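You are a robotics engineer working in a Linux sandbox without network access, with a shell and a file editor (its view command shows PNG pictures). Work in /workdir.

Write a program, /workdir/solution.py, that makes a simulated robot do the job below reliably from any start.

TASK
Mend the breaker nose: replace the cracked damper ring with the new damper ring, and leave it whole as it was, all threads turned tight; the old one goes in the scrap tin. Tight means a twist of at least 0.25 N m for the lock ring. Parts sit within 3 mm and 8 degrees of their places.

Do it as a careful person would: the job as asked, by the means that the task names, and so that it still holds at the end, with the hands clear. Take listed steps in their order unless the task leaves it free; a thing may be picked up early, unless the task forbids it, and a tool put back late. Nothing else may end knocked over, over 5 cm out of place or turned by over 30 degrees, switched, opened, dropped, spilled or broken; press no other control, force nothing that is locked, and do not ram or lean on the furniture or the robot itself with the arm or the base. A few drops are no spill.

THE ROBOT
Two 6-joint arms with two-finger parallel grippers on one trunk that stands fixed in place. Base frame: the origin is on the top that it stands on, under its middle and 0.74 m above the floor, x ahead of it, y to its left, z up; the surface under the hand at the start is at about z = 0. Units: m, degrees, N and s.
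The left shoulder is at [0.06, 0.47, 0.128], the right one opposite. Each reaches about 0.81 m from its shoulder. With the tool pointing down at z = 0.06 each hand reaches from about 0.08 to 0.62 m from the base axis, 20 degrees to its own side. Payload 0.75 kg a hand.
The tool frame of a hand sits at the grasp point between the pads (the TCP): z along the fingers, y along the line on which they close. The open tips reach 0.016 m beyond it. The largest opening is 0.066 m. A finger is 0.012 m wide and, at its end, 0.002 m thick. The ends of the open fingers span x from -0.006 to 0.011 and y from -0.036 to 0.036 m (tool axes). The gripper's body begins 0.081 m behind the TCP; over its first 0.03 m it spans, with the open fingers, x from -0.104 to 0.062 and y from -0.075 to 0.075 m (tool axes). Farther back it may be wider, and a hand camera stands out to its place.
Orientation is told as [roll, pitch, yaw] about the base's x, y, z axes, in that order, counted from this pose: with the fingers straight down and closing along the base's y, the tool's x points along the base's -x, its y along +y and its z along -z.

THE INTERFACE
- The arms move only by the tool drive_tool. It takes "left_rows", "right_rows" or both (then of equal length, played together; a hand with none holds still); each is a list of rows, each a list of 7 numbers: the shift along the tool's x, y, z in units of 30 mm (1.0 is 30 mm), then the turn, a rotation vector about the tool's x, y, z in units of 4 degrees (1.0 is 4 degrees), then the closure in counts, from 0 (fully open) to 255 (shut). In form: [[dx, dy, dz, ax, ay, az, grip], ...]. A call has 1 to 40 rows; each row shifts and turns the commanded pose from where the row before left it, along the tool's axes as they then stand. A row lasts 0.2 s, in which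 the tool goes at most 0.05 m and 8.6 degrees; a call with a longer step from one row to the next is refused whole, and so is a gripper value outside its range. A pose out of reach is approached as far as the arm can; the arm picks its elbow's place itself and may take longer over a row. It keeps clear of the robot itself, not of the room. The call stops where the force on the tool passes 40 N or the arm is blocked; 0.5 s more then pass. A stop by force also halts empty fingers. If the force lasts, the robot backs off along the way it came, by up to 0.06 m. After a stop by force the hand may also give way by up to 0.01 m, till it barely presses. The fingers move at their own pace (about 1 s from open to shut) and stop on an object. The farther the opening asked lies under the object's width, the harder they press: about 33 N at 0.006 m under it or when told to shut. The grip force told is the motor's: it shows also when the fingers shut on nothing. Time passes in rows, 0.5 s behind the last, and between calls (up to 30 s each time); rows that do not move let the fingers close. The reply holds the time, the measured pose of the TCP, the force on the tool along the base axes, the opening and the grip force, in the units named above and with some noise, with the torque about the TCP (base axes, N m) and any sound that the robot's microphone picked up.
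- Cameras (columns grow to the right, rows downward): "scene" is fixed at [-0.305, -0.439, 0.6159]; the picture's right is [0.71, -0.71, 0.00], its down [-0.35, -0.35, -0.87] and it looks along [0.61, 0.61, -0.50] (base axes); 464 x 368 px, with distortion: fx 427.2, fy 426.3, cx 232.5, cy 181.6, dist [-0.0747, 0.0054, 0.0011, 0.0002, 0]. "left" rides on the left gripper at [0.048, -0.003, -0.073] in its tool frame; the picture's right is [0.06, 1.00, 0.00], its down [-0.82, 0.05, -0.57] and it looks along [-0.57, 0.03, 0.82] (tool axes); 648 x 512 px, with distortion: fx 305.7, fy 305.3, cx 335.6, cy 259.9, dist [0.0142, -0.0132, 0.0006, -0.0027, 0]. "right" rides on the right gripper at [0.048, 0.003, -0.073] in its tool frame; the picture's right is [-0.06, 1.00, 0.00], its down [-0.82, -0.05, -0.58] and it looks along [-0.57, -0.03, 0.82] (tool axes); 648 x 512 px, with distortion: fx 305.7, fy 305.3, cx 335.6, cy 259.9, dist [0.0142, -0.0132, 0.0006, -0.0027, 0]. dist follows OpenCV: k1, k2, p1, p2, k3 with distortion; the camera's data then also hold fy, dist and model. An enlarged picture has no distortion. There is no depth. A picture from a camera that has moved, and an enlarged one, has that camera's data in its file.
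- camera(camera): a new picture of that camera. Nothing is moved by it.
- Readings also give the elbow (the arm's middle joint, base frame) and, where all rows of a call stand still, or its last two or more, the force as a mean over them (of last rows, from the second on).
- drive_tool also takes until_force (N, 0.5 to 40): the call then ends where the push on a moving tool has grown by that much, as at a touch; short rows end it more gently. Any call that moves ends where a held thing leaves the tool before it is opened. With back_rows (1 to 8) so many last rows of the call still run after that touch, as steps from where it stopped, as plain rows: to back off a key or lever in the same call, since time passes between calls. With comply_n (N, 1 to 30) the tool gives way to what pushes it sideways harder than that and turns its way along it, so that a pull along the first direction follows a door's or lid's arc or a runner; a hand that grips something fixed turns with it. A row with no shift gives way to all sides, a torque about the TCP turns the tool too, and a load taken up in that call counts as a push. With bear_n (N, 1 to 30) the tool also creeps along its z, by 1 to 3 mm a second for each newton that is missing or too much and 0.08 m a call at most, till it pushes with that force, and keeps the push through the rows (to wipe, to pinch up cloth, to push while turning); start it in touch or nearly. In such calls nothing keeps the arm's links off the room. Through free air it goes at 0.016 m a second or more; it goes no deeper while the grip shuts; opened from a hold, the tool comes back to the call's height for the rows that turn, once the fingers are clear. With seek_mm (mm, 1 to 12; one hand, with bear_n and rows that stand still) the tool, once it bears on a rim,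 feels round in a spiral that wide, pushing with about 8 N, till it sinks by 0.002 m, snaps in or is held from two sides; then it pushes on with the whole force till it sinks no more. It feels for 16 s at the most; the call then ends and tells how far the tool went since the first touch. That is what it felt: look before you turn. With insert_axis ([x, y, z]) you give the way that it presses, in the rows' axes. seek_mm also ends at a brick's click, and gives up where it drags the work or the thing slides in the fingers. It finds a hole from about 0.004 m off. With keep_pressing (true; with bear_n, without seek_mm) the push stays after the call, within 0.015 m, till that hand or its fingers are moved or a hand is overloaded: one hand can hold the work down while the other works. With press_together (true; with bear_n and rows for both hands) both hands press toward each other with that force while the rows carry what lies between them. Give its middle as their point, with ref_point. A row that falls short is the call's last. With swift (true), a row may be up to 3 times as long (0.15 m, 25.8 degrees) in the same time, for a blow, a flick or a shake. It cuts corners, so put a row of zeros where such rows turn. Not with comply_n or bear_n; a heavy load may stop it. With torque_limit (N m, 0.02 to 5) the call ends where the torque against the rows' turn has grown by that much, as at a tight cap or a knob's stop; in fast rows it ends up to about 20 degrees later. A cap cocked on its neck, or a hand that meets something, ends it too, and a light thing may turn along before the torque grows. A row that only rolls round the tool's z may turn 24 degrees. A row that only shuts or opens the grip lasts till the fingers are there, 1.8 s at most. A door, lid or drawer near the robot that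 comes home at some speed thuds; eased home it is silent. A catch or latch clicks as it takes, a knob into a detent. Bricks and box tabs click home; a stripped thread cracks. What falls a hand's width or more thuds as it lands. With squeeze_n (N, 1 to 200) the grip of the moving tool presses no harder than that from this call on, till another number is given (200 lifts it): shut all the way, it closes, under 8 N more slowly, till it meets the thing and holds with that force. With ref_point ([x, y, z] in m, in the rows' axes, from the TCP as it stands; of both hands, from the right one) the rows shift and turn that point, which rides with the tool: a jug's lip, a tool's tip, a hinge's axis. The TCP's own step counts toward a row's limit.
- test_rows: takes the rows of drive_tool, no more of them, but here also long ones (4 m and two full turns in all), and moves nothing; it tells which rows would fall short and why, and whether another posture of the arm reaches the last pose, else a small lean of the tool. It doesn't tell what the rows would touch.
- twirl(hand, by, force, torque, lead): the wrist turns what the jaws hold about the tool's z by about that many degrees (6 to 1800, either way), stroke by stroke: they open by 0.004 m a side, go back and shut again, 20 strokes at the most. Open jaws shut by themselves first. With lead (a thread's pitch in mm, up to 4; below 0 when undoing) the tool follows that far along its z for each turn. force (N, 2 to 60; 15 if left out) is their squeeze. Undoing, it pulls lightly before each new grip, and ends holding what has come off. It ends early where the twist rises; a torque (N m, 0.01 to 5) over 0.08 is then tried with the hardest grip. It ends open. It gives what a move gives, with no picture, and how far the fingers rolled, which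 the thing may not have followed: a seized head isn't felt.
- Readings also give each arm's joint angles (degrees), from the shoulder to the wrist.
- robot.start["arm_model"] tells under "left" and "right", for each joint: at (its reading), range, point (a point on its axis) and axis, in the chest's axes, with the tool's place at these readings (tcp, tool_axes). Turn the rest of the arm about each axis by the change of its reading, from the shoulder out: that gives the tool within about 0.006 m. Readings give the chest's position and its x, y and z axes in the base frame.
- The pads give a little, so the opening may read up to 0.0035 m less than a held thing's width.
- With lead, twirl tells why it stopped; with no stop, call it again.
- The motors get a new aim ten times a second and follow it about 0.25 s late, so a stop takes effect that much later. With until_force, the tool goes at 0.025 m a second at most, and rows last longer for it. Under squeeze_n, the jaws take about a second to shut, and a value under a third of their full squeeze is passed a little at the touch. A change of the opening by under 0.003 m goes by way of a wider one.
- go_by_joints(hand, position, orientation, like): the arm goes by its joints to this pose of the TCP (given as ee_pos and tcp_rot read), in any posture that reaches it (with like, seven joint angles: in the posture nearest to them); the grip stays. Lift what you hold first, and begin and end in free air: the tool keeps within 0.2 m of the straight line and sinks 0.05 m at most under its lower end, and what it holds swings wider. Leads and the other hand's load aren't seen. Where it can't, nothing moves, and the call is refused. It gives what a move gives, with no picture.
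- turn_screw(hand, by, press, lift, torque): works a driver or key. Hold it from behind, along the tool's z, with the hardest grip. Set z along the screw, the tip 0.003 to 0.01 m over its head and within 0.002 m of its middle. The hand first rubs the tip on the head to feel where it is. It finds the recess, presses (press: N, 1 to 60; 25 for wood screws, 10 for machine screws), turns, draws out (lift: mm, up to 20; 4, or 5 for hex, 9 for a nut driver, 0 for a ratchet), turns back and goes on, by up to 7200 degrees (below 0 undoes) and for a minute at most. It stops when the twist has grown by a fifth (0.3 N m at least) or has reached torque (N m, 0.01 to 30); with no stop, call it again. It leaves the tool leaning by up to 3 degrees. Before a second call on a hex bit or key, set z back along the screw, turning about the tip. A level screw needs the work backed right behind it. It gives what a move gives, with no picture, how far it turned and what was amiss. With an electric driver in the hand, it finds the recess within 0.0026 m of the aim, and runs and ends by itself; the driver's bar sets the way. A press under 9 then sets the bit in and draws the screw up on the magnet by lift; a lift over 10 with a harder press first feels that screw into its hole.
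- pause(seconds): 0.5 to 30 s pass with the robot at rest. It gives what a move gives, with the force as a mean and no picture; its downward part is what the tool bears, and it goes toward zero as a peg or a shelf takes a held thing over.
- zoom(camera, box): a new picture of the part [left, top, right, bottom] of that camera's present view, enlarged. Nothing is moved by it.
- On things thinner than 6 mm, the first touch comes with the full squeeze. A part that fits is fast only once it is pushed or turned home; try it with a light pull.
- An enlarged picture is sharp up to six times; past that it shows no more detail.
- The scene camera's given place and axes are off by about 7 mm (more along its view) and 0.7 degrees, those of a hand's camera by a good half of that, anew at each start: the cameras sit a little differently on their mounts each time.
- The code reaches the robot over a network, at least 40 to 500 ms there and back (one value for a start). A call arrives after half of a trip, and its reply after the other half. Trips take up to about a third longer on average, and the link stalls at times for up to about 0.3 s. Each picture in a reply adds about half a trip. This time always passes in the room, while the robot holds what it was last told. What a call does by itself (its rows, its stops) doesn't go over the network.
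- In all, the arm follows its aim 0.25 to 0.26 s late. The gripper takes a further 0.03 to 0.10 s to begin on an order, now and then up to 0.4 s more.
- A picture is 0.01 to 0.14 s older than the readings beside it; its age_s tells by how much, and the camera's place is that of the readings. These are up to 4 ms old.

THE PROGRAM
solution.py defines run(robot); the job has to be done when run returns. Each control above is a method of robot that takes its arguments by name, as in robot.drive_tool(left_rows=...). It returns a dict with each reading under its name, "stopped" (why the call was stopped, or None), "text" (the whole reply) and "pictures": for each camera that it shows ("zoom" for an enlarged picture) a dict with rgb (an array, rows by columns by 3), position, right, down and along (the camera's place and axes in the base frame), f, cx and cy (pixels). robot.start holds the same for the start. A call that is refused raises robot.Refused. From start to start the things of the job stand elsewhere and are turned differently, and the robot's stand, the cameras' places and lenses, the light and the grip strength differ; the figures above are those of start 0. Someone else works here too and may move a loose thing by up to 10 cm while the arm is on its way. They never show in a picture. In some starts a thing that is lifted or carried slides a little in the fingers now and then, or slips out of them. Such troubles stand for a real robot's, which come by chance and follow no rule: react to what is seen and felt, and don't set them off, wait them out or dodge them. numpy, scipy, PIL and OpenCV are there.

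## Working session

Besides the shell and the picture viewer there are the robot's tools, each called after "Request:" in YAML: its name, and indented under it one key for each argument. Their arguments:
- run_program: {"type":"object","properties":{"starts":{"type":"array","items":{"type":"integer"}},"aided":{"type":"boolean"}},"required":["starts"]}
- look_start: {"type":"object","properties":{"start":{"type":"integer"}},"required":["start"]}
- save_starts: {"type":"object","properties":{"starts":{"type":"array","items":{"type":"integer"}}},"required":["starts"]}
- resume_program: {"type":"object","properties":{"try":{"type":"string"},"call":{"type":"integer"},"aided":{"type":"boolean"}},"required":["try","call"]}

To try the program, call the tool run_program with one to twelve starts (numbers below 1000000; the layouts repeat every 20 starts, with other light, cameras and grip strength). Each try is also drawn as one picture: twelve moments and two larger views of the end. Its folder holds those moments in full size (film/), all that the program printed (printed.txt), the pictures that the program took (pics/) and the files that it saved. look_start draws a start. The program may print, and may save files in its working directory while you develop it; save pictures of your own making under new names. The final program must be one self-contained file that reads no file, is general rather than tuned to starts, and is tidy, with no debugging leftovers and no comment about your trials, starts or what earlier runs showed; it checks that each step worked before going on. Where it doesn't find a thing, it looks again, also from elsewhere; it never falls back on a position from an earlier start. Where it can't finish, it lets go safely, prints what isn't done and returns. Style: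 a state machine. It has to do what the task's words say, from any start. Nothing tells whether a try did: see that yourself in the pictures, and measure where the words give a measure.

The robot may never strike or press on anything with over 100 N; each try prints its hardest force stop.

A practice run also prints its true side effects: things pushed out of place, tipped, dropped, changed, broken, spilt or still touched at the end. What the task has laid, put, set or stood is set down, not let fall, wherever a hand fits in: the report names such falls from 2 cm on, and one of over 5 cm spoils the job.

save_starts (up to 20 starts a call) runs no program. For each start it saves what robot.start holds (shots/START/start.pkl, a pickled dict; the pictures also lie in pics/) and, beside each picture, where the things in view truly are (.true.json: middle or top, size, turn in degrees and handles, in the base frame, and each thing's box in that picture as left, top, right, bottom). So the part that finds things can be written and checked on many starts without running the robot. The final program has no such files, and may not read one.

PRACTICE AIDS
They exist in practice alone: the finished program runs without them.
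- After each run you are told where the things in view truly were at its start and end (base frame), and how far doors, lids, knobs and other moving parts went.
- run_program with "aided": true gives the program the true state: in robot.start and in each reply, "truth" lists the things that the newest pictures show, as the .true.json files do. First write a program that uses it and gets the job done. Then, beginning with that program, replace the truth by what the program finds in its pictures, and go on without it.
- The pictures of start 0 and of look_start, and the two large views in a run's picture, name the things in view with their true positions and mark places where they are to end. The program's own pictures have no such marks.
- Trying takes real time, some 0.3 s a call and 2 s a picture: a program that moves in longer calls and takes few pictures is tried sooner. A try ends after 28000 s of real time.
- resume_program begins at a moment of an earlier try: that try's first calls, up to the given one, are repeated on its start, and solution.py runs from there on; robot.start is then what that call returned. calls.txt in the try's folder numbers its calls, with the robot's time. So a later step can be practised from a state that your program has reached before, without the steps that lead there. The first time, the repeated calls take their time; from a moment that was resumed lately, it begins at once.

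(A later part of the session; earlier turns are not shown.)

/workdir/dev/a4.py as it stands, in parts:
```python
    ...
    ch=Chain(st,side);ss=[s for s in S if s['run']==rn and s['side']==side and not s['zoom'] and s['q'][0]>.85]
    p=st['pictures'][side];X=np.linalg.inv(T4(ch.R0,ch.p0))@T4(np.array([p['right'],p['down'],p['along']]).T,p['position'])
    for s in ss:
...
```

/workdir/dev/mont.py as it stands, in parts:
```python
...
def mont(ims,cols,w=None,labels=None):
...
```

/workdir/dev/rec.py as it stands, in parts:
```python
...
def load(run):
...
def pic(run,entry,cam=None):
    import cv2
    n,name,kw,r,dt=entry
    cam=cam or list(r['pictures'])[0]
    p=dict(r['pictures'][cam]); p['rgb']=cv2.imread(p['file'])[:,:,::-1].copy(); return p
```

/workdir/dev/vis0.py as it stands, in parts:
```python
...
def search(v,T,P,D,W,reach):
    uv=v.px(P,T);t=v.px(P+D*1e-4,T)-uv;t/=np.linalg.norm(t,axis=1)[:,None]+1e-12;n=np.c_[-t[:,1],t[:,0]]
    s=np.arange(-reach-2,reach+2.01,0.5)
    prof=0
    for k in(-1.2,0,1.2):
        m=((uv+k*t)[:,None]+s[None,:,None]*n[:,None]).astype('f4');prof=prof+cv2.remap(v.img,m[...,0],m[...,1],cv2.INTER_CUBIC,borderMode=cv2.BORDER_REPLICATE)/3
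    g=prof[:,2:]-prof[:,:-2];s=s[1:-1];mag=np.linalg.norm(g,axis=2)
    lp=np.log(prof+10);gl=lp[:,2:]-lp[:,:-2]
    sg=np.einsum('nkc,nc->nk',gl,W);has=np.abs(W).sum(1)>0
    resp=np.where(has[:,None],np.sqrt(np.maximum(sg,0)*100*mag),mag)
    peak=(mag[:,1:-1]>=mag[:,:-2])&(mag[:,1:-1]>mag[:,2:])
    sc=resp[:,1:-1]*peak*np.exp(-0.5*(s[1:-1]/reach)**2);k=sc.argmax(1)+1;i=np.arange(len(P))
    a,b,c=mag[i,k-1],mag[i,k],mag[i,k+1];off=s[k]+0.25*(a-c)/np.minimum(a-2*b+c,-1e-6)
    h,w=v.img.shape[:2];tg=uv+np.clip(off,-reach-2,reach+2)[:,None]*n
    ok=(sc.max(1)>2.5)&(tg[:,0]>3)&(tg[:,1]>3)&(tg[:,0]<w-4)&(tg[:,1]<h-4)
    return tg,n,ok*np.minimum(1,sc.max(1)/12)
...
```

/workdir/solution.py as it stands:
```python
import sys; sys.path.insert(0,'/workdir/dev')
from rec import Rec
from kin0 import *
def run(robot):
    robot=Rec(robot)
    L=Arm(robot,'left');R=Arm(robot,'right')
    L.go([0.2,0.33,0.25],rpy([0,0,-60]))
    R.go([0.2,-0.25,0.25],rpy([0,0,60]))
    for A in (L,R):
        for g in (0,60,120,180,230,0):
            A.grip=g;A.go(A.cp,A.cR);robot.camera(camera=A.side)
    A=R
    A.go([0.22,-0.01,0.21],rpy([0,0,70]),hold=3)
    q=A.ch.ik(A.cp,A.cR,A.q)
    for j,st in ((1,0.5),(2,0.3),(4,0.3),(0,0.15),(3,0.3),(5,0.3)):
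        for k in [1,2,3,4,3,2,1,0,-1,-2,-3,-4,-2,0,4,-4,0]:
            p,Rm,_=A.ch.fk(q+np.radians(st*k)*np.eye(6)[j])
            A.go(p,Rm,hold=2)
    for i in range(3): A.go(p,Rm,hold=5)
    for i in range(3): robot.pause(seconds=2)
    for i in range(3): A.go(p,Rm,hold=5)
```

View /workdir/v/a.png

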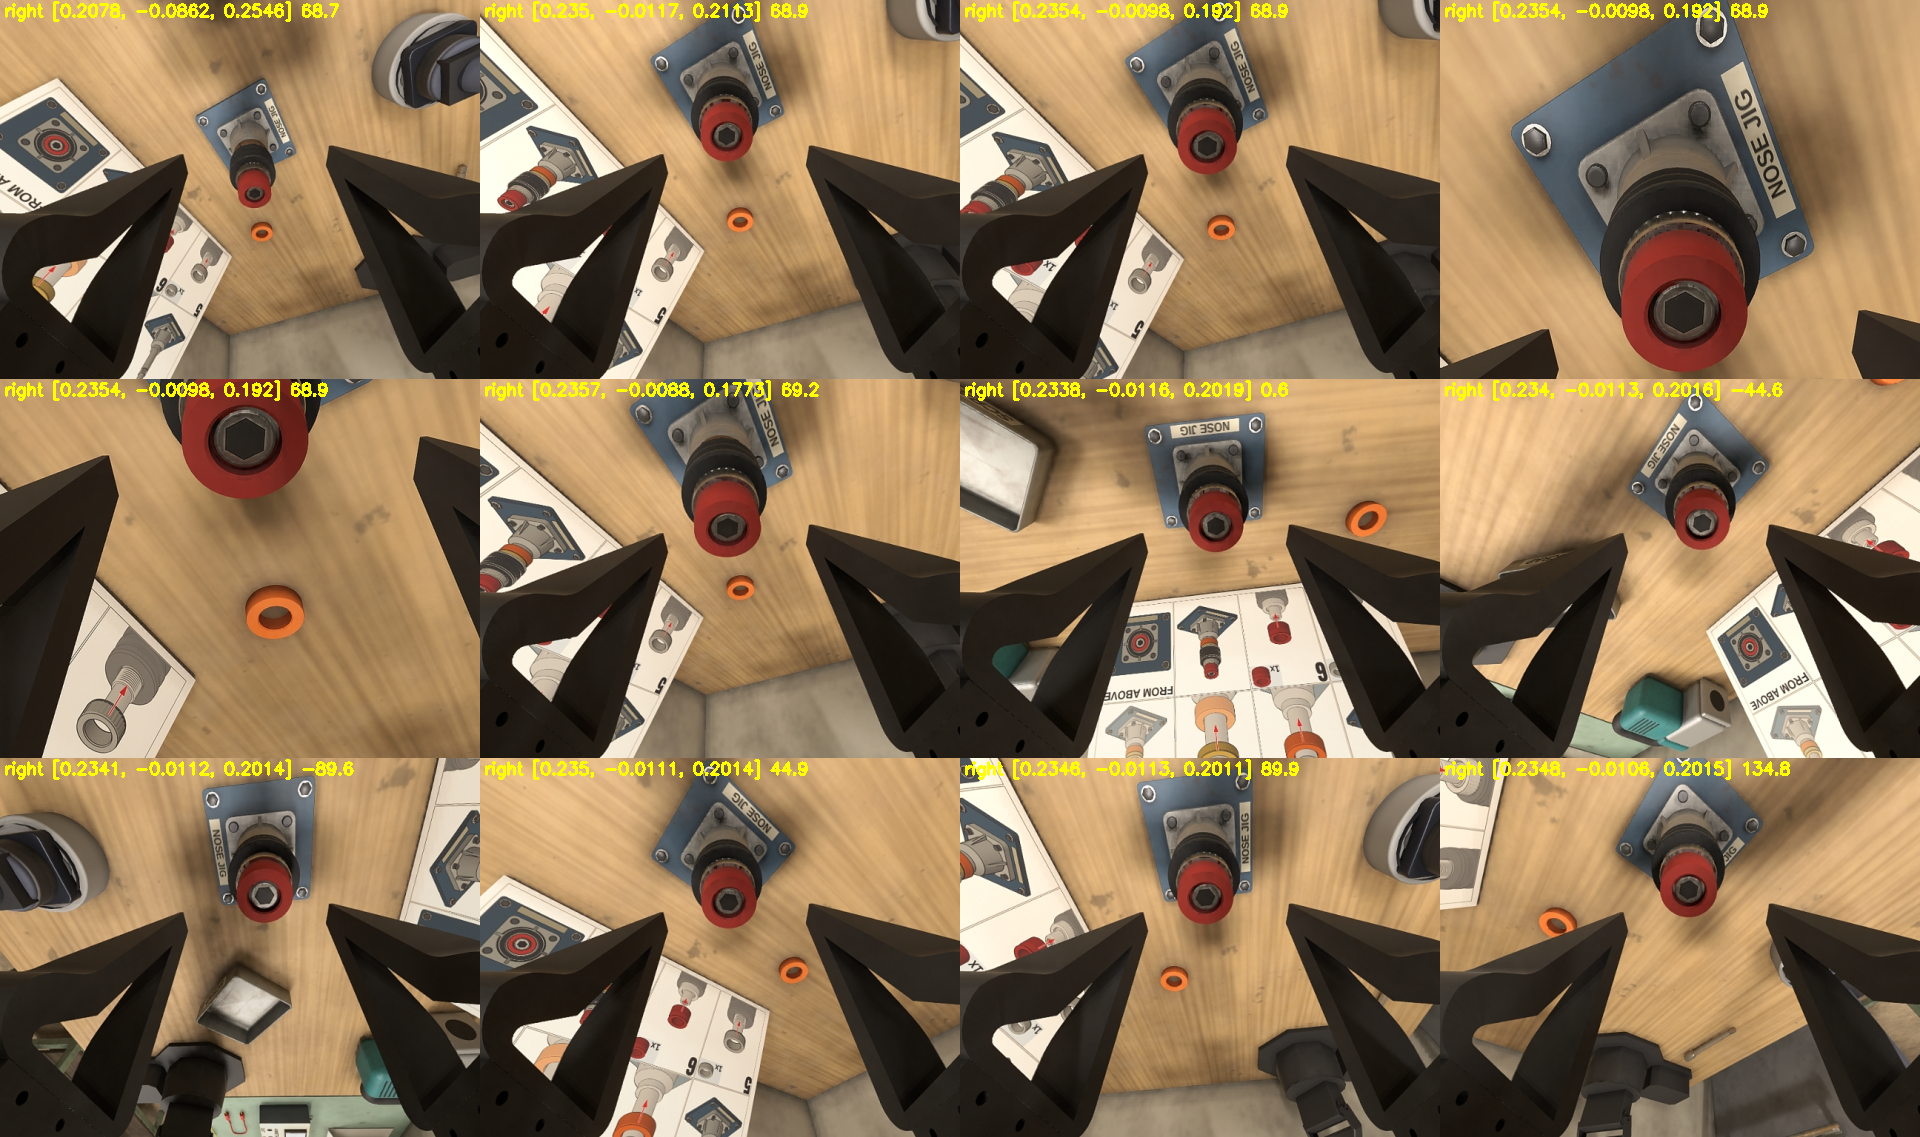

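```bash
mkdir -p /workdir/src && cd /workdir/src && cat > 00_head.py <<'E'
"""Mends the breaker nose: swaps its cracked damper ring for the new one.

Lengths are in metres and angles in radians. Poses are 4 x 4 matrices in the base frame.
"""
from collections import namedtuple

import cv2
import numpy as np
from scipy.spatial.transform import Rotation

MM = 1e-3
DEG = np.pi / 180


class Trouble(Exception):
    """A step did not work."""
E
cat > 10_geometry.py <<'E'
# ---------------------------------------------------------------- geometry

UP = np.array([0.0, 0.0, 1.0])
FINGERS_DOWN = np.diag([-1.0, 1.0, -1.0])
norm = np.linalg.norm
inverse = np.linalg.inv


def turn(vector):
    return cv2.Rodrigues(np.array(vector, float))[0]


def pose(position, rotation=np.eye(3)):
    frame = np.eye(4)
    frame[:3, :3], frame[:3, 3] = rotation, position
    return frame


def carried(frame, points):
    return points @ frame[:3, :3].T + frame[:3, 3]


def raised(frame, height):
    return pose(height * UP) @ frame


def nudged(frame, step, pivot=None):
    """The frame shifted by step[:3] and turned by step[3:] about the pivot (else its origin)."""
    pivot = frame[:3, 3] if pivot is None else pivot
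    return pose(pivot + step[:3], turn(step[3:6])) @ pose(-pivot) @ frame


def gap(goal, frame):
    """The step that nudges the frame onto the goal."""
    rotation = Rotation.from_matrix(goal[:3, :3] @ frame[:3, :3].T)
    return np.r_[goal[:3, 3] - frame[:3, 3], rotation.as_rotvec()]


def wrapped(angle):
    return (angle + np.pi) % (2 * np.pi) - np.pi


def bearing(vector):
    return np.arctan2(vector[1], vector[0])


def slopes(function, x):
    """The function's value and its Jacobian at x."""
    value = function(x)
    return value, np.array([(function(x + 1e-6 * e) - value) / 1e-6 for e in np.eye(len(x))]).T
E
cat > 20_edges.py <<'E'
# ---------------------------------------------------------------- pictures and edge fitting

class View:
    """A picture with its lens and the pose of its camera."""

    def __init__(self, picture):
        self.rgb = picture["rgb"]
        self.smooth = cv2.GaussianBlur(self.rgb.astype("f4"), (0, 0), 0.8)
        self.size = np.array(self.rgb.shape[1::-1])
        self.focal = np.array([picture["f"], picture.get("fy", picture["f"])])
        self.centre = np.array([picture["cx"], picture["cy"]])
        self.distortion = picture.get("dist", np.zeros(5))
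        axes = np.array([picture["right"], picture["down"], picture["along"]]).T
        self.camera = pose(picture["position"], Rotation.from_matrix(axes).as_matrix())

    def pixels(self, points, frame=np.eye(4)):
        """Where points, given in that frame, show in the picture."""
        seen = carried(inverse(self.camera) @ frame, points)
        depth = np.maximum(seen[..., 2], MM)
        x, y = seen[..., 0] / depth, seen[..., 1] / depth
        k1, k2, p1, p2, k3 = self.distortion
        r = np.minimum(x * x + y * y, 3)
        gain = 1 + r * (k1 + r * (k2 + r * k3))
        bent = [x * gain + 2 * p1 * x * y + p2 * (r + 2 * x * x),
                y * gain + 2 * p2 * x * y + p1 * (r + 2 * y * y)]
        return np.stack(bent, -1) * self.focal + self.centre

    def shows(self, pixels, margin=3):
        return ((pixels > margin) & (pixels < self.size - 1 - margin)).all(-1)

    def eye(self, frame):
        """The camera's place in that frame."""
        return carried(inverse(frame), self.camera[:3, 3])


def sample(image, pixels, how=cv2.INTER_LINEAR):
    return cv2.remap(image, pixels.astype("f4"), None, how, borderMode=cv2.BORDER_REPLICATE)


# An outline is an array with a row for each of its points: the place, the direction of the edge,
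# and how log red, green and blue change from the edge's left to its right (zeros: any way).
PLACE, ALONG, CHANGE = slice(0, 3), slice(3, 6), slice(6, 9)
ANY, BRIGHTER = (0, 0, 0), (1, 1, 1)
Fit = namedtuple("Fit", "frame share count information")


def line(start, end, count, change=ANY, span=(0, 1)):
    start, way = np.array(start, float), np.subtract(end, start)
    places = start + way * np.linspace(*span, count)[:, None]
    return np.c_[places, np.tile([*way / norm(way), *change], (count, 1))]


def polygon(corners, z, trim, spacing, change=ANY):
    sides = []
    for start, end in zip(corners, np.roll(corners, -1, 0)):
        length = norm(end - start)
        count = max(5, int(length / spacing))
        sides.append(line([*start, z], [*end, z], count, change, (trim / length, 1 - trim / length)))
    return np.vstack(sides)


def rectangle(x_from, x_to, half_y, *rest):
    return polygon([(x_from, -half_y), (x_to, -half_y), (x_to, half_y), (x_from, half_y)], *rest)


def circle(radius, z, count, change=ANY, x=0.0, y=0.0):
    angle = np.arange(count) * 2 * np.pi / count
    cos, sin, zero = np.cos(angle), np.sin(angle), np.zeros(count)
    return np.c_[x + radius * cos, y + radius * sin, zero + z, -sin, cos, zero,
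                 np.tile(change, (count, 1))]


def facing(outline, eye):
    """Which points of a level, anticlockwise outline have their outer wall toward the eye."""
    return ((eye - outline[:, PLACE]) * np.cross(outline[:, ALONG], UP)).sum(1) > 0


def behind(points, eye, drums):
    """Which points the drums (radius, foot, top; round the z axis) hide from the eye."""
    hidden = np.zeros(len(points), bool)
    ray = eye - points
    nearest = -(points[:, :2] * ray[:, :2]).sum(1) / (ray[:, :2] ** 2).sum(1)
    for radius, foot, top in drums:
        limits = [np.clip((z - points[:, 2]) / ray[:, 2], 0, 1) for z in (foot, top)]
        closest = points[:, :2] + np.clip(nearest, *limits)[:, None] * ray[:, :2]
        hidden |= (top > points[:, 2] + MM / 2) & (norm(closest, axis=1) < radius)
    return hidden


def cross_directions(view, outline, frame):
    """An outline's pixels, and there the directions along and across it."""
    pixels = view.pixels(outline[:, PLACE], frame)
    along = view.pixels(outline[:, PLACE] + 1e-4 * outline[:, ALONG], frame) - pixels
    along /= norm(along, axis=1)[:, None] + 1e-12
    return pixels, along, along[:, ::-1] * [-1, 1]


def nearest_edges(view, outline, frame, reach):
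    """For each point, the best edge within reach (pixels): its pixel, normal and weight."""
    pixels, along, across = cross_directions(view, outline, frame)
    steps = np.arange(-reach - 2, reach + 2.01, 0.5)
    scan = pixels[:, None] + steps[:, None] * across[:, None]
    colours = np.mean([sample(view.smooth, scan + aside * along[:, None], cv2.INTER_CUBIC)
                       for aside in (-1.2, 0, 1.2)], 0)
    strength = norm(colours[:, 2:] - colours[:, :-2], axis=2)
    logs = np.log(np.maximum(colours, 0) + 10)
    agreement = np.einsum("nkc,nc->nk", logs[:, 2:] - logs[:, :-2], outline[:, CHANGE])
    score = np.where(outline[:, CHANGE].any(1)[:, None],
                     np.sqrt(100 * np.maximum(agreement, 0) * strength), strength)[:, 1:-1]
    before, here, after = strength[:, :-2], strength[:, 1:-1], strength[:, 2:]
    score = score * ((here >= before) & (here > after)) * np.exp(-0.5 * (steps[2:-2] / reach) ** 2)
    best = np.arange(len(pixels)), score.argmax(1)
    fine = 0.25 * (before - after) / np.minimum(before - 2 * here + after, -1e-6)
    found = pixels + (steps[2:-2][best[1]] + np.clip(fine[best], -0.5, 0.5))[:, None] * across
    weight = np.minimum(1, score[best] / 12) * (score[best] > 2.5) * view.shows(found)
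    return found, across, weight


def fit_outline(view, outline_at, guess, spread, reaches, pivot=None, start=None):
    """Moves a thing from its guessed pose till its outline lies on the picture's edges.

    outline_at(frame) gives the points that show at that pose; spread tells how far off
    the guess may be along and about each of its own axes.
    """
    def frame_at(x):
        return guess @ nudged(np.eye(4), x, pivot)

    def misses(x):
        return ((view.pixels(outline[:, PLACE], frame_at(x)) - found) * across).sum(1)

    x = np.zeros(6) if start is None else np.array(start, float)
    prior = np.diag(1 / np.square(spread))
    for reach in reaches:
        outline = outline_at(frame_at(x))
        outline = outline[view.shows(view.pixels(outline[:, PLACE], frame_at(x)))]
        if len(outline) < 12:
            return Fit(guess, 0.0, 0, 0 * prior)
        found, across, weight = nearest_edges(view, outline, frame_at(x), reach)
        for scale in reach / np.array([2, 3, 4]):
            miss, slope = slopes(misses, x)
            trust = weight / (1 + (miss / scale) ** 2) ** 2 / scale ** 2
            information = slope.T @ (slope * trust[:, None])
            x = x - np.linalg.solve(information + prior, slope.T @ (miss * trust) + prior @ x)
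    hits = (abs(misses(x)) < 0.4 * reaches[-1]) & (weight > 0)
    return Fit(frame_at(x), hits.mean(), hits.sum(), information)
E
cat > 30_fingers.py <<'E'
# ---------------------------------------------------------------- the fingers in a hand's picture

FINGERTIPS = np.array([3.2, 0, 16]) * MM


def finger_outline(opening):
    edges = []
    for side in (-1, 1):
        outer_top, outer_tip, near_tip, far_tip, far_top = (
            (np.array(corner) * MM + [0, opening / 2, 0]) * [1, side, 1] for corner in
            [(14.32, 15.44, -15), (8.12, 1.94, 16), (8.12, -0.06, 16), (-1.74, -0.06, 16.1),
             (-25.92, 6.69, -50)])
        finger = np.vstack([line(outer_tip, outer_top, 20, BRIGHTER, (0.05, 0.9)),
                            line(far_tip, near_tip, 10, BRIGHTER, (0.15, 0.85)),
                            line(far_top, far_tip, 24, BRIGHTER, (0, 0.96))])
        finger[:, ALONG] *= -side
        edges.append(finger)
    return np.vstack(edges)


def fit_fingers(view, tool, opening):
    """The tool's pose as the picture of its empty fingers shows it."""
    outline = finger_outline(opening)
    across = cross_directions(view, outline, tool)[2]
    light = cv2.GaussianBlur(np.clip(view.smooth.max(2), 45, 90), (0, 0), 3)
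    shifts = np.mgrid[-7:8, -7:8, -7:8].reshape(3, -1).T * 2 * MM
    pixels = view.pixels(outline[:, PLACE] + shifts[:, None], tool)
    contrast = (sample(light, pixels + 4 * across) - sample(light, pixels - 4 * across)).mean(1)
    return fit_outline(view, lambda frame: outline, tool, [4 * MM] * 3 + [0.3 * DEG] * 3,
                       (12, 8, 5, 3, 2, 2), view.eye(tool), [*shifts[contrast.argmax()], 0, 0, 0])


def finger_mask(view, tool, opening):
    """The pixels that the fingers cover."""
    mask = np.zeros(view.rgb.shape[:2], "u1")
    corners = np.array([(9, -0.5, 16.5), (9, 2.5, 16.5), (-2.5, -0.5, 16.5), (-27, 6, -50),
                        (15.5, 16, -15), (18, 45, -45), (-20, 45, -55)]) * MM
    for side in (-1, 1):
        pixels = view.pixels((corners + [0, opening / 2, 0]) * [1, side, 1], tool)
        cv2.fillConvexPoly(mask, cv2.convexHull(pixels.round().astype("i4")), 1)
    return mask
E
cat > 40_jig.py <<'E'
# ---------------------------------------------------------------- the jig in a picture

SPINDLE_TOP = 152.15 * MM
TO_BLUE = (-1, 0, 1)
PLATE = rectangle(-56.1 * MM, 56.1 * MM, 62 * MM, 7.3 * MM, 6 * MM, 4 * MM, (1, 0, -1))
LABEL = rectangle(-53.56 * MM, -42.37 * MM, 35.08 * MM, 7.9 * MM, 1.5 * MM, 3 * MM, (-1, -0.5, 0.5))
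FLANGE = rectangle(-35.9 * MM, 35.9 * MM, 35.9 * MM, 17.6 * MM, 9 * MM, 5 * MM, TO_BLUE)
WASHERS = np.vstack([circle(6.87 * MM, 8.9 * MM, 16, TO_BLUE, x * MM, y * MM)
                     for x in (-46, 46) for y in (-52, 52)])
SOCKET = polygon(circle(5.94 * MM, 0, 6)[:, :2], SPINDLE_TOP, MM, MM, BRIGHTER)
JIG_DRUMS = np.array([(30, 17, 58), (23, 58, 66), (13, 66, 133), (9, 133, 151)]) * MM


def jig_outline(eye, drums, details):
    """The jig's edges that show from the eye, past the drums of the parts on it."""
    plate = PLATE.copy()
    plate[facing(plate, eye), 2] = 0
    edges = [plate, LABEL]
    if details:
        edges += [rim[~facing(rim, eye)] for rim in (FLANGE, WASHERS)]
    outline = np.vstack(edges)
    outline = outline[~behind(outline[:, PLACE], eye, [*JIG_DRUMS, *drums])]
    return np.vstack([outline, SOCKET]) if details else outline


def slide_onto_plate(view, jig, drums):
    """The jig's pose, swung about the camera till the plate's outline meets the blue plate."""
    eye = view.eye(jig)
    outline = jig_outline(eye, drums, False)[::2]
    warmth = np.log(view.smooth[..., 0] + 10) - np.log(view.smooth[..., 2] + 10)
    gradient = np.dstack(np.gradient(cv2.GaussianBlur(warmth, (0, 0), 1.6))[::-1])
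    gradient[[0, -1]] = gradient[:, [0, -1]] = 0
    shifts = np.mgrid[-80:81:2, -80:81:2].reshape(2, -1).T
    trials = []
    for yaw in np.arange(-9, 10, 3) * DEG:
        frame = jig @ pose([0, 0, 0], turn(yaw * UP))
        pixels, _, across = cross_directions(view, outline, frame)
        rise = (sample(gradient, pixels + shifts[:, None]) * across).sum(2) * outline[:, CHANGE][:, 0]
        score = np.clip(rise, -0.1, 0.1).mean(1)
        trials.append((score.max(), frame, shifts[score.argmax()]))
    _, frame, shift = max(trials, key=lambda trial: trial[0])
    goal = view.pixels(np.zeros(3), frame) + shift
    spot = np.zeros(2)
    for _ in range(3):
        pixel, slope = slopes(lambda xy: view.pixels(np.r_[xy, 0], frame), spot)
        spot += np.linalg.solve(slope, goal - pixel)
    eye, spot = view.eye(frame), np.r_[spot, 0]
    swing = np.cross(eye / norm(eye), (eye - spot) / norm(eye - spot))
    return frame @ nudged(np.eye(4), np.r_[0.35 * spot, 0.65 * swing], eye)


def fit_jig(view, jig, drums, mask, first):
    """The jig's pose as this picture shows it; mask marks the pixels that the hand covers."""
    def outliner(details):
        def outline_at(frame):
            outline = jig_outline(view.eye(frame), drums, details)
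            pixels = view.pixels(outline[:, PLACE], frame)
            return outline[sample(mask, pixels[None], cv2.INTER_NEAREST)[0] == 0]
        return outline_at

    spread = [20 * MM] * 3 + [4 * DEG] * 3
    guess = slide_onto_plate(view, jig, drums) if first else jig
    fits = []
    for reaches in [(12, 8, 5, 3), (6, 4, 3)]:
        rough = fit_outline(view, outliner(False), guess, [10 * MM] * 3 + [0.1 * DEG] * 2 + [3 * DEG],
                            reaches)
        rough = fit_outline(view, outliner(False), rough.frame, spread, (4, 3, 2))
        fits.append(fit_outline(view, outliner(True), rough.frame, spread, (5, 3, 2, 2)))
    return max(fits, key=lambda fit: fit.count)
E
cat > 60_arm.py <<'E'
# ---------------------------------------------------------------- the arms

JOINTS = [0, 1, 3, 4, 5, 6]
SHOULDER, ELBOW, WRIST_PITCH, WRIST_ROLL = 1, 2, 4, 5
STICKING = np.array([0.2, 1.1, 0.38, 0.3, 0.25, 0.35]) * DEG
WIDEST = 66 * MM


class Chain:
    """An arm's kinematics, as its motors know them."""

    def __init__(self, start, side):
        model = start["arm_model"][side]
        chest = np.array(start["chest position"])
        self.home = np.radians(model["at"])[JOINTS]
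        self.points = np.array(model["point"])[JOINTS] + chest
        self.axes = [axis / norm(axis) for axis in np.array(model["axis"])[JOINTS]]
        axes = Rotation.from_matrix(np.array(model["tool_axes"]).T).as_matrix()
        self.tool = pose(model["tcp"] + chest, axes)

    def forward(self, joints):
        """The tool's pose and Jacobian."""
        link, axes, points = np.eye(4), [], []
        for axis, point, angle in zip(self.axes, self.points, joints - self.home):
            axes.append(link[:3, :3] @ axis)
            points.append(carried(link, point))
            rotation = turn(axis * angle)
            link = link @ pose(point - rotation @ point, rotation)
        tool = link @ self.tool
        return tool, np.c_[np.cross(axes, tool[:3, 3] - points), axes].T

    def solve(self, goal, joints, moving=np.ones(6)):
        """The joints that bring the tool nearest to the goal."""
        weight = np.array([1, 1, 1, 0.05, 0.05, 0.05])
        for _ in range(40):
            tool, slope = self.forward(joints)
            slope = slope * moving * weight[:, None]
            step = np.linalg.solve(slope.T @ slope + 1e-7 * np.eye(6), slope.T @ (gap(goal, tool) * weight))
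            joints = joints + step / max(1, abs(step).max() / 0.4)
            if abs(step).max() < 1e-6:
                break
        return joints


class Arm:
    """One arm, moved by the true pose of its tool, which it learns from sightings of the jig."""

    def __init__(self, robot, side):
        self.robot, self.side = robot, side
        self.chain = Chain(robot.start, side)
        self.shoulder = self.chain.points[SHOULDER]
        self.told_mount = inverse(self.chain.tool) @ View(robot.start["pictures"][side]).camera
        self.mount = self.told_mount
        self.bias = np.zeros(9)
        self.doubt = np.diag(np.r_[np.array([1, 1, 1, 3, 3, 3]) * DEG, 15 * MM, 15 * MM, 2 * MM] ** 2)
        self.sighted_at = None
        self.lag = np.zeros(6)
        self.closure = 0
        self.read(robot.start)
        self.command = self.chain.forward(self.joints)[0]

    def read(self, reply):
        side = self.side
        rotation = Rotation.from_euler("xyz", reply[side + "_tcp_rot"], degrees=True).as_matrix()
        told = pose(reply[side + "_ee_pos"], rotation @ FINGERS_DOWN)
        self.joints = self.chain.solve(told, np.radians(reply[side + "_joint angles"])[JOINTS],
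                                       np.arange(6) != SHOULDER)
        self.opening = reply[side + "_grip_width"]
        self.reply = reply

    def tool_at(self, joints):
        return pose(self.bias[6:]) @ self.chain.forward(joints + self.bias[:6])[0]

    @property
    def tool(self):
        return self.tool_at(self.joints)

    def joints_for(self, tool, moving=np.ones(6)):
        goal = pose(-self.bias[6:]) @ tool
        return self.chain.solve(goal, self.joints + self.bias[:6], moving) - self.bias[:6]

    def look(self):
        """A new picture of the hand's camera, with the camera's true pose."""
        view = View(self.robot.camera(camera=self.side)["pictures"][self.side])
        self.joints = self.chain.solve(view.camera @ inverse(self.told_mount), self.joints)
        view.camera = self.tool @ self.mount
        return view

    def learn(self, view, fit, jig):
        """Corrects the joints' offsets by a sighting of the jig (a Kalman step)."""
        if self.sighted_at is not None:
            moved = min(1.0, 0.1 + norm(self.joints - self.sighted_at))
            self.doubt[:6, :6] += np.diag((np.array([1, 1, 1, 3, 3, 2]) * 0.1 * DEG) ** 2) * moved
        self.sighted_at = self.joints
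        seen = inverse(view.camera) @ fit.frame
        noise = 4 * inverse(fit.information + np.eye(6)) + np.diag([0.1 * MM] * 3 + [0.03 * DEG] * 3) ** 2

        def miss_at(bias):
            tool = pose(bias[6:]) @ self.chain.forward(self.joints + bias[:6])[0]
            return gap(tool @ self.mount @ seen, jig)

        bias = self.bias
        for _ in range(3):
            miss, slope = slopes(miss_at, bias)
            gain = self.doubt @ slope.T @ inverse(slope @ self.doubt @ slope.T + noise)
            bias = self.bias - gain @ (miss + slope @ (self.bias - bias))
        self.bias, self.doubt = bias, self.doubt - gain @ slope @ self.doubt
        view.camera = self.tool @ self.mount

    def rows_to(self, goal, stride=30 * MM, swing=7 * DEG):
        """Rows that take the commanded pose to the goal in a straight line."""
        way = gap(goal, self.command)
        count = int(max(1, np.ceil(norm(way[:3]) / stride), np.ceil(norm(way[3:]) / swing)))
        rows = []
        for _ in range(count):
            shift, spin = (way / count).reshape(2, 3) @ self.command[:3, :3]
            rows.append([*(shift / (30 * MM)).tolist(), *(spin / (4 * DEG)).tolist(), self.closure])
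            self.command = nudged(self.command, way / count)
        return rows

    def still(self, count):
        return [[0] * 6 + [self.closure]] * count

    def drive(self, rows, **options):
        """Plays the rows; tells why they were stopped, if they were."""
        for first in range(0, len(rows), 40):
            self.read(self.robot.drive_tool(**{self.side + "_rows": rows[first:first + 40]}, **options))
            if self.reply["stopped"] or "out of reach" in self.reply["text"]:
                self.command = self.chain.forward(self.joints)[0]
                return self.reply["stopped"] or "out of reach"
        return None

    def move(self, *tools, stride=30 * MM, **options):
        """Goes through the poses, and leads each joint by its friction."""
        rows, joints = [], self.joints
        for tool in tools:
            before, joints = joints, self.joints_for(tool)
            lead = STICKING * np.clip((joints - before) / (0.1 * DEG), -1, 1)
            rows += self.rows_to(self.chain.forward(joints + self.lag + lead)[0], stride)
        rows += self.still(2) + self.rows_to(self.chain.forward(joints + self.lag)[0])
        return self.drive(rows, **options)

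    def settle(self, tool, within=0.7 * MM, tries=5):
        """Trims the pose with the joints that stick least."""
        for _ in range(tries):
            miss = gap(tool, self.tool)
            if norm(miss[:3] * [1, 1, 0.7]) < within and norm(miss[3:]) < 1.0 * DEG:
                return True
            joints = self.joints_for(tool, np.arange(6) != SHOULDER)
            if norm(gap(tool, self.tool_at(joints))[3:]) > 0.6 * DEG:
                joints = self.joints_for(tool)
            moved = abs(joints - self.joints) > 0.05 * DEG
            self.move(self.tool_at(joints))
            self.lag += 0.3 * np.clip(joints - self.joints, -STICKING, STICKING) * moved
        return False

    def grip(self, opening, **options):
        self.closure = float(np.interp(opening, np.array([0, 6, 18.8, 35, 50, 66]) * MM,
                                       [255, 230, 180, 120, 60, 0]))
        return self.drive(self.still(2), **options)
E
cd /workdir && cat > dev/build.py <<'E'
import glob,sys,os
def source(): return '\n\n'.join(open(f).read() for f in sorted(glob.glob('/workdir/src/*.py')))
if __name__=='__main__':
    s=source(); open('/workdir/dev/core.py','w').write(s)
    if len(sys.argv)>1:
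        if sys.argv[1]!='final': s+="\n\nimport sys; sys.path.insert(0,'/workdir/dev')\n"+'\n'.join(open(f).read() for f in sys.argv[1:])
        open('/workdir/solution.py','w').write(s)
E
python3 dev/build.py && cat > dev/t1.py <<'E'
import sys; sys.path.insert(0,'/workdir/dev')
from core import *; from rec import *; import time,pickle
np.set_printoptions(precision=2,suppress=True,linewidth=200)
drums=np.array([(23,66,89),(27.2,89,121),(20,121,133),(18,133,155)])*MM
for rn in ['runs/004_start%d'%i for i in(8,0,14,6)]:
    run,L=load(rn);st=L[0][3];nose=np.array([t for t in st['truth'] if t['name']=='dust cap'][0]['centre']);nose[2]=0;jig=pose(nose)
    for c in st['pictures']: st['pictures'][c]=pic(run,L[0],c)
    class R: start=st
    arms={s:Arm(R,s) for s in('left','right')}
    for s,a in arms.items():
        v=View(st['pictures'][s]);f=fit_fingers(v,a.tool,a.opening);a.mount=inverse(f.frame)@v.camera;print(s,f.share,gap(a.mount,a.told_mount)[:3]*1e3)
    o=[]
    for e in L[1:]:
        if 'right_ee_pos' in e[3]:
            for a in arms.values():a.read(e[3])
        if e[1]=='camera':
            a=arms[e[2]['camera']];R.camera=lambda camera:{'pictures':{camera:pic(run,e)}};v=a.look();t=time.time()
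            m=finger_mask(v,a.tool,a.opening);f=fit_jig(v,jig,drums,m,a.sighted_at is None);t=time.time()-t
            v2=View(pic(run,e));f2=fit_jig(v2,pose(nose+np.r_[np.random.randn(2)*.008,0]),drums,m,True)
            T=a.tool
            if f.share>.6:a.learn(v,f,jig)
            g=gap(a.tool,T);o.append(f'{f.share:.2f}/{f2.share:.2f}:{norm(g[:3])*1e3:.1f},{norm(g[3:])/DEG:.1f}')
    print(' '.join(o),t)
E
python3 dev/t1.py
```

```text
left 1.0 [-1.79 -1.4   6.08]
right 0.9722222222222222 [ 2.92 -2.61 -6.25]
0.94/0.94:3.8,3.7 0.99/0.99:0.7,0.1 0.98/0.98:0.3,0.0 0.98/0.98:0.1,0.0 0.95/0.95:0.6,0.1 0.98/0.98:0.4,0.1 0.96/0.56:0.4,0.1 0.99/0.99:0.9,0.1 0.97/0.97:0.6,0.1 0.97/0.97:0.5,0.0 0.91/0.83:0.5,0.2 0.96/0.96:0.9,0.2 0.91/0.91:0.2,0.1 0.78/0.78:1.6,0.2 0.79/0.60:0.5,0.1 0.95/0.95:1.3,0.1 0.99/0.99:0.5,0.1 0.98/0.98:0.2,0.0 0.98/0.98:0.1,0.0 0.97/0.97:0.2,0.0 0.98/0.98:0.1,0.0 0.99/0.99:0.1,0.0 0.98/0.98:0.2,0.0 0.98/0.98:0.1,0.0 0.98/0.99:0.1,0.0 0.98/0.98:0.1,0.0 0.98/0.98:0.1,0.0 0.98/0.98:0.1,0.0 0.98/0.98:0.3,0.0 0.98/0.98:0.3,0.1 0.99/0.99:0.2,0.1 0.79/0.79:12.3,5.1 0.97/0.98:7.7,1.6 0.97/0.86:0.4,0.1 0.98/0.60:0.6,0.5 0.96/0.46:0.4,0.2 0.98/0.98:0.4,0.2 0.95/0.47:0.5,0.2 0.98/0.98:0.5,0.5 0.95/0.95:0.3,0.2 0.95/0.76:0.1,0.2 0.78/0.78:2.8,0.5 0.78/0.77:2.2,1.3 0.81/0.80:2.5,0.5 0.71/0.64:2.8,1.3 0.66/0.72:0.5,0.4 0.78/0.77:2.0,0.3 0.84/0.85:2.2,0.7 0.97/0.96:2.5,0.8 0.97/0.97:0.4,0.1 0.97/0.97:0.3,0.0 0.97/0.98:0.2,0.1 0.98/0.98:0.1,0.0 0.98/0.98:0.3,0.0 0.86/0.97:1.1,0.2 0.97/0.97:0.7,0.1 0.88/0.98:1.6,0.2 0.98/0.98:1.2,0.2 0.98/0.97:0.4,0.1 0.97/0.85:0.1,0.1 0.90/0.90:1.1,0.2 0.88/0.87:1.0,0.3 0.09741401672363281
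left 0.9813084112149533 [-2.39  1.59  3.04]
right 1.0 [-4.35 -2.07  0.84]
0.91/0.91:3.4,3.4 0.98/0.98:2.6,0.1 0.98/0.98:0.2,0.0 0.97/0.97:0.5,0.0 0.96/0.41:1.2,0.3 0.94/0.94:0.9,0.1 0.90/0.90:0.6,0.2 0.98/0.98:1.7,0.4 0.93/0.94:0.6,0.1 0.94/0.94:0.7,0.2 0.89/0.89:0.5,0.1 0.92/0.92:1.1,0.3 0.94/0.93:1.1,0.1 0.73/0.73:0.5,0.2 0.72/0.71:0.2,0.1 0.91/0.92:0.9,0.1 0.98/0.98:0.5,0.1 0.98/0.98:0.2,0.0 0.97/0.97:0.2,0.0 0.99/0.99:0.1,0.0 0.97/0.98:0.1,0.0 0.98/0.98:0.2,0.0 0.98/0.98:0.1,0.0 0.98/0.98:0.1,0.0 0.98/0.98:0.1,0.0 0.98/0.98:0.1,0.0 0.98/0.99:0.1,0.0 0.98/0.98:0.1,0.0 0.98/0.99:0.1,0.0 0.96/0.97:0.1,0.0 0.98/0.98:0.1,0.0 0.70/0.68:7.2,3.5 0.91/0.91:5.4,1.1 0.78/0.79:0.5,0.2 0.94/0.95:1.2,0.2 0.91/0.91:1.0,0.2 0.81/0.93:2.9,0.9 0.91/0.91:3.3,0.5 0.93/0.94:0.8,0.5 0.76/0.76:4.2,0.9 0.75/0.80:3.5,0.9 0.72/0.72:5.7,0.9 0.67/0.66:4.0,2.2 0.73/0.65:1.5,0.7 0.71/0.56:3.8,1.7 0.66/0.49:1.0,0.4 0.67/0.86:1.6,0.6 0.90/0.92:2.5,0.7 0.84/0.91:0.3,0.0 0.79/0.78:1.9,0.3 0.89/0.90:1.0,0.1 0.78/0.91:1.2,0.2 0.78/0.77:0.8,0.2 0.76/0.91:0.8,0.1 0.88/0.89:1.6,0.4 0.89/0.89:0.5,0.1 0.78/0.78:0.7,0.1 0.76/0.89:0.3,0.1 0.75/0.76:1.9,0.4 0.78/0.78:0.5,0.1 0.74/0.76:1.6,0.2 0.79/0.77:0.4,0.2 0.05764150619506836
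left 0.9351851851851852 [ 4.13  1.32 -4.38]
right 0.9629629629629629 [ 0.64 -1.43  0.53]
0.94/0.94:4.2,2.9 0.97/0.97:0.3,0.1 0.98/0.98:0.4,0.0 0.99/0.68:0.3,0.1 0.97/0.97:0.8,0.2 0.99/0.99:0.4,0.2 0.93/0.93:0.6,0.1 1.00/1.00:0.9,0.3 0.94/0.94:0.5,0.1 0.96/0.96:0.5,0.2 0.95/0.95:0.6,0.2 0.96/0.96:0.6,0.3 0.96/0.96:0.8,0.1 0.81/0.81:1.1,0.1 0.76/0.76:0.7,0.1 0.94/0.94:1.5,0.3 0.97/0.97:0.9,0.1 0.98/0.98:0.1,0.0 0.97/0.97:0.3,0.1 0.97/0.97:0.3,0.0 0.97/0.97:0.2,0.0 0.98/0.53:0.1,0.0 0.98/0.98:0.2,0.0 0.99/0.99:0.2,0.0 0.98/0.98:0.2,0.1 0.97/0.98:0.2,0.0 0.99/0.99:0.1,0.0 0.98/0.98:0.1,0.0 0.98/0.98:0.1,0.0 0.97/0.97:0.1,0.0 0.97/0.97:0.1,0.0 0.78/0.78:13.6,3.4 0.97/0.97:9.7,1.7 0.95/0.86:0.2,0.2 0.99/0.99:0.4,0.4 0.99/0.99:1.2,0.3 0.99/0.99:1.2,0.1 0.96/0.53:1.0,0.2 0.98/0.98:2.2,0.4 0.96/0.46:1.4,0.2 0.76/0.76:3.5,0.6 0.77/0.77:3.2,0.5 0.78/0.78:3.6,0.7 0.74/0.74:2.8,0.5 0.71/0.68:4.2,1.3 0.83/0.64:5.6,0.3 0.77/0.77:5.8,1.2 0.98/0.98:1.4,0.3 0.86/0.87:0.8,0.2 0.98/0.97:0.5,0.1 0.96/0.96:0.2,0.0 0.99/0.96:0.2,0.1 0.98/0.98:0.1,0.0 0.96/0.96:0.2,0.0 0.98/0.97:0.3,0.1 0.98/0.96:0.5,0.1 0.97/0.56:0.4,0.1 0.96/0.96:0.1,0.0 0.97/0.97:0.1,0.0 0.97/0.96:0.2,0.1 0.95/0.97:0.1,0.0 0.98/0.98:0.0,0.0 0.06398510932922363
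left 0.9705882352941176 [1.17 7.92 9.92]
right 1.0 [-6.62 -1.74 -3.75]
0.92/0.83:6.6,3.2 0.90/0.90:3.0,0.6 0.98/0.98:1.3,0.3 0.98/0.98:0.6,0.1 0.95/0.95:1.2,0.3 0.88/0.88:0.4,0.2 0.96/0.44:0.4,0.2 0.99/0.99:1.0,0.4 0.96/0.95:0.6,0.1 0.99/0.99:0.6,0.2 0.85/0.85:0.3,0.2 0.95/0.94:0.9,0.3 0.88/0.88:0.9,0.2 0.75/0.76:1.1,0.2 0.76/0.76:0.6,0.2 0.94/0.94:2.0,0.2 0.99/0.99:0.4,0.0 0.98/0.98:0.4,0.1 0.98/0.88:0.1,0.0 0.99/0.99:0.3,0.0 0.99/0.90:0.1,0.0 0.98/0.98:0.2,0.0 0.88/0.89:1.9,0.2 0.98/0.98:1.4,0.2 0.98/0.88:0.6,0.0 0.88/0.48:1.8,0.3 0.98/0.98:1.1,0.2 0.98/0.98:0.6,0.1 0.99/0.99:0.1,0.0 0.98/0.98:0.0,0.0 0.98/0.98:0.2,0.0 0.77/0.77:18.4,6.4 0.95/0.95:10.2,1.9 0.97/0.97:1.3,0.1 0.97/0.97:1.8,0.5 0.98/0.98:0.5,0.2 1.00/1.00:0.8,0.1 0.96/0.53:0.5,0.1 0.99/0.98:1.4,0.2 0.94/0.40:0.7,0.1 0.92/0.91:0.5,0.1 0.89/0.88:0.6,0.2 0.78/0.79:0.4,1.5 0.82/0.82:1.5,0.5 0.73/0.72:2.2,1.6 0.69/0.52:1.1,0.3 0.78/0.80:2.7,0.5 0.95/0.95:2.1,0.8 0.96/0.97:0.3,0.1 0.97/0.97:0.1,0.0 0.97/0.96:0.2,0.0 0.95/0.95:0.1,0.0 0.97/0.97:0.2,0.0 0.95/0.48:0.2,0.0 0.98/0.99:0.2,0.1 0.95/0.95:0.3,0.0 0.97/0.97:0.3,0.1 0.95/0.96:0.2,0.0 0.96/0.97:0.2,0.0 0.95/0.96:0.2,0.0 0.99/0.99:0.4,0.1 0.98/0.97:0.1,0.0 0.06732678413391113
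```

```bash
cd /workdir && cat > dev/draw.py <<'E'
from core import *
def overlay(v,outline,frame,k=2,half=110,reach=2,centre=None,size=440):
    px=v.pixels(outline[:,:3],frame);found,ac,w=nearest_edges(v,outline,frame,reach);miss=((px-found)*ac).sum(1)
    c=(px.min(0)+px.max(0))/2 if centre is None else centre
    half=half or (np.ptp(px,axis=0).max()*.62);k=size/2/half
    M=np.array([[k,0,size/2-k*c[0]],[0,k,size/2-k*c[1]]]);im=cv2.warpAffine(v.rgb[:,:,::-1].copy(),M,(size,size),flags=cv2.INTER_CUBIC)
    for p,m,ww in zip(px,miss,w): cv2.circle(im,tuple(np.round((M@[*p,1])*4).astype(int)),4,(0,255,0) if abs(m)<.4*reach and ww>0 else (255,0,255),-1,16,2)
    return im
E
python3 - <<'E'
s=open('/workdir/dev/t1.py').read()
s=s.replace("import time,pickle","import time,pickle;from draw import *;from mont import mont;ims=[];lab=[]").replace("in(8,0,14,6)","in(0,6)")
s=s.replace("            T=a.tool\n","            T=a.tool\n            if f.share<.89: ims.append(overlay(v,jig_outline(v.eye(f.frame),drums,True),f.frame,half=0));lab.append(f'{rn[-2:]} {e[0]} {f.share:.2f}')\n").replace("print(' '.join(o),t)","pass")
s+="cv2.imwrite('v/a.png',mont(ims[::3][:12],4,None,lab[::3]))"
open('/workdir/dev/t2.py','w').write(s)
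E
python3 dev/t2.py
```

```text
left 0.9813084112149533 [-2.39  1.59  3.04]
right 1.0 [-4.35 -2.07  0.84]
left 0.9705882352941176 [1.17 7.92 9.92]
right 1.0 [-6.62 -1.74 -3.75]
```

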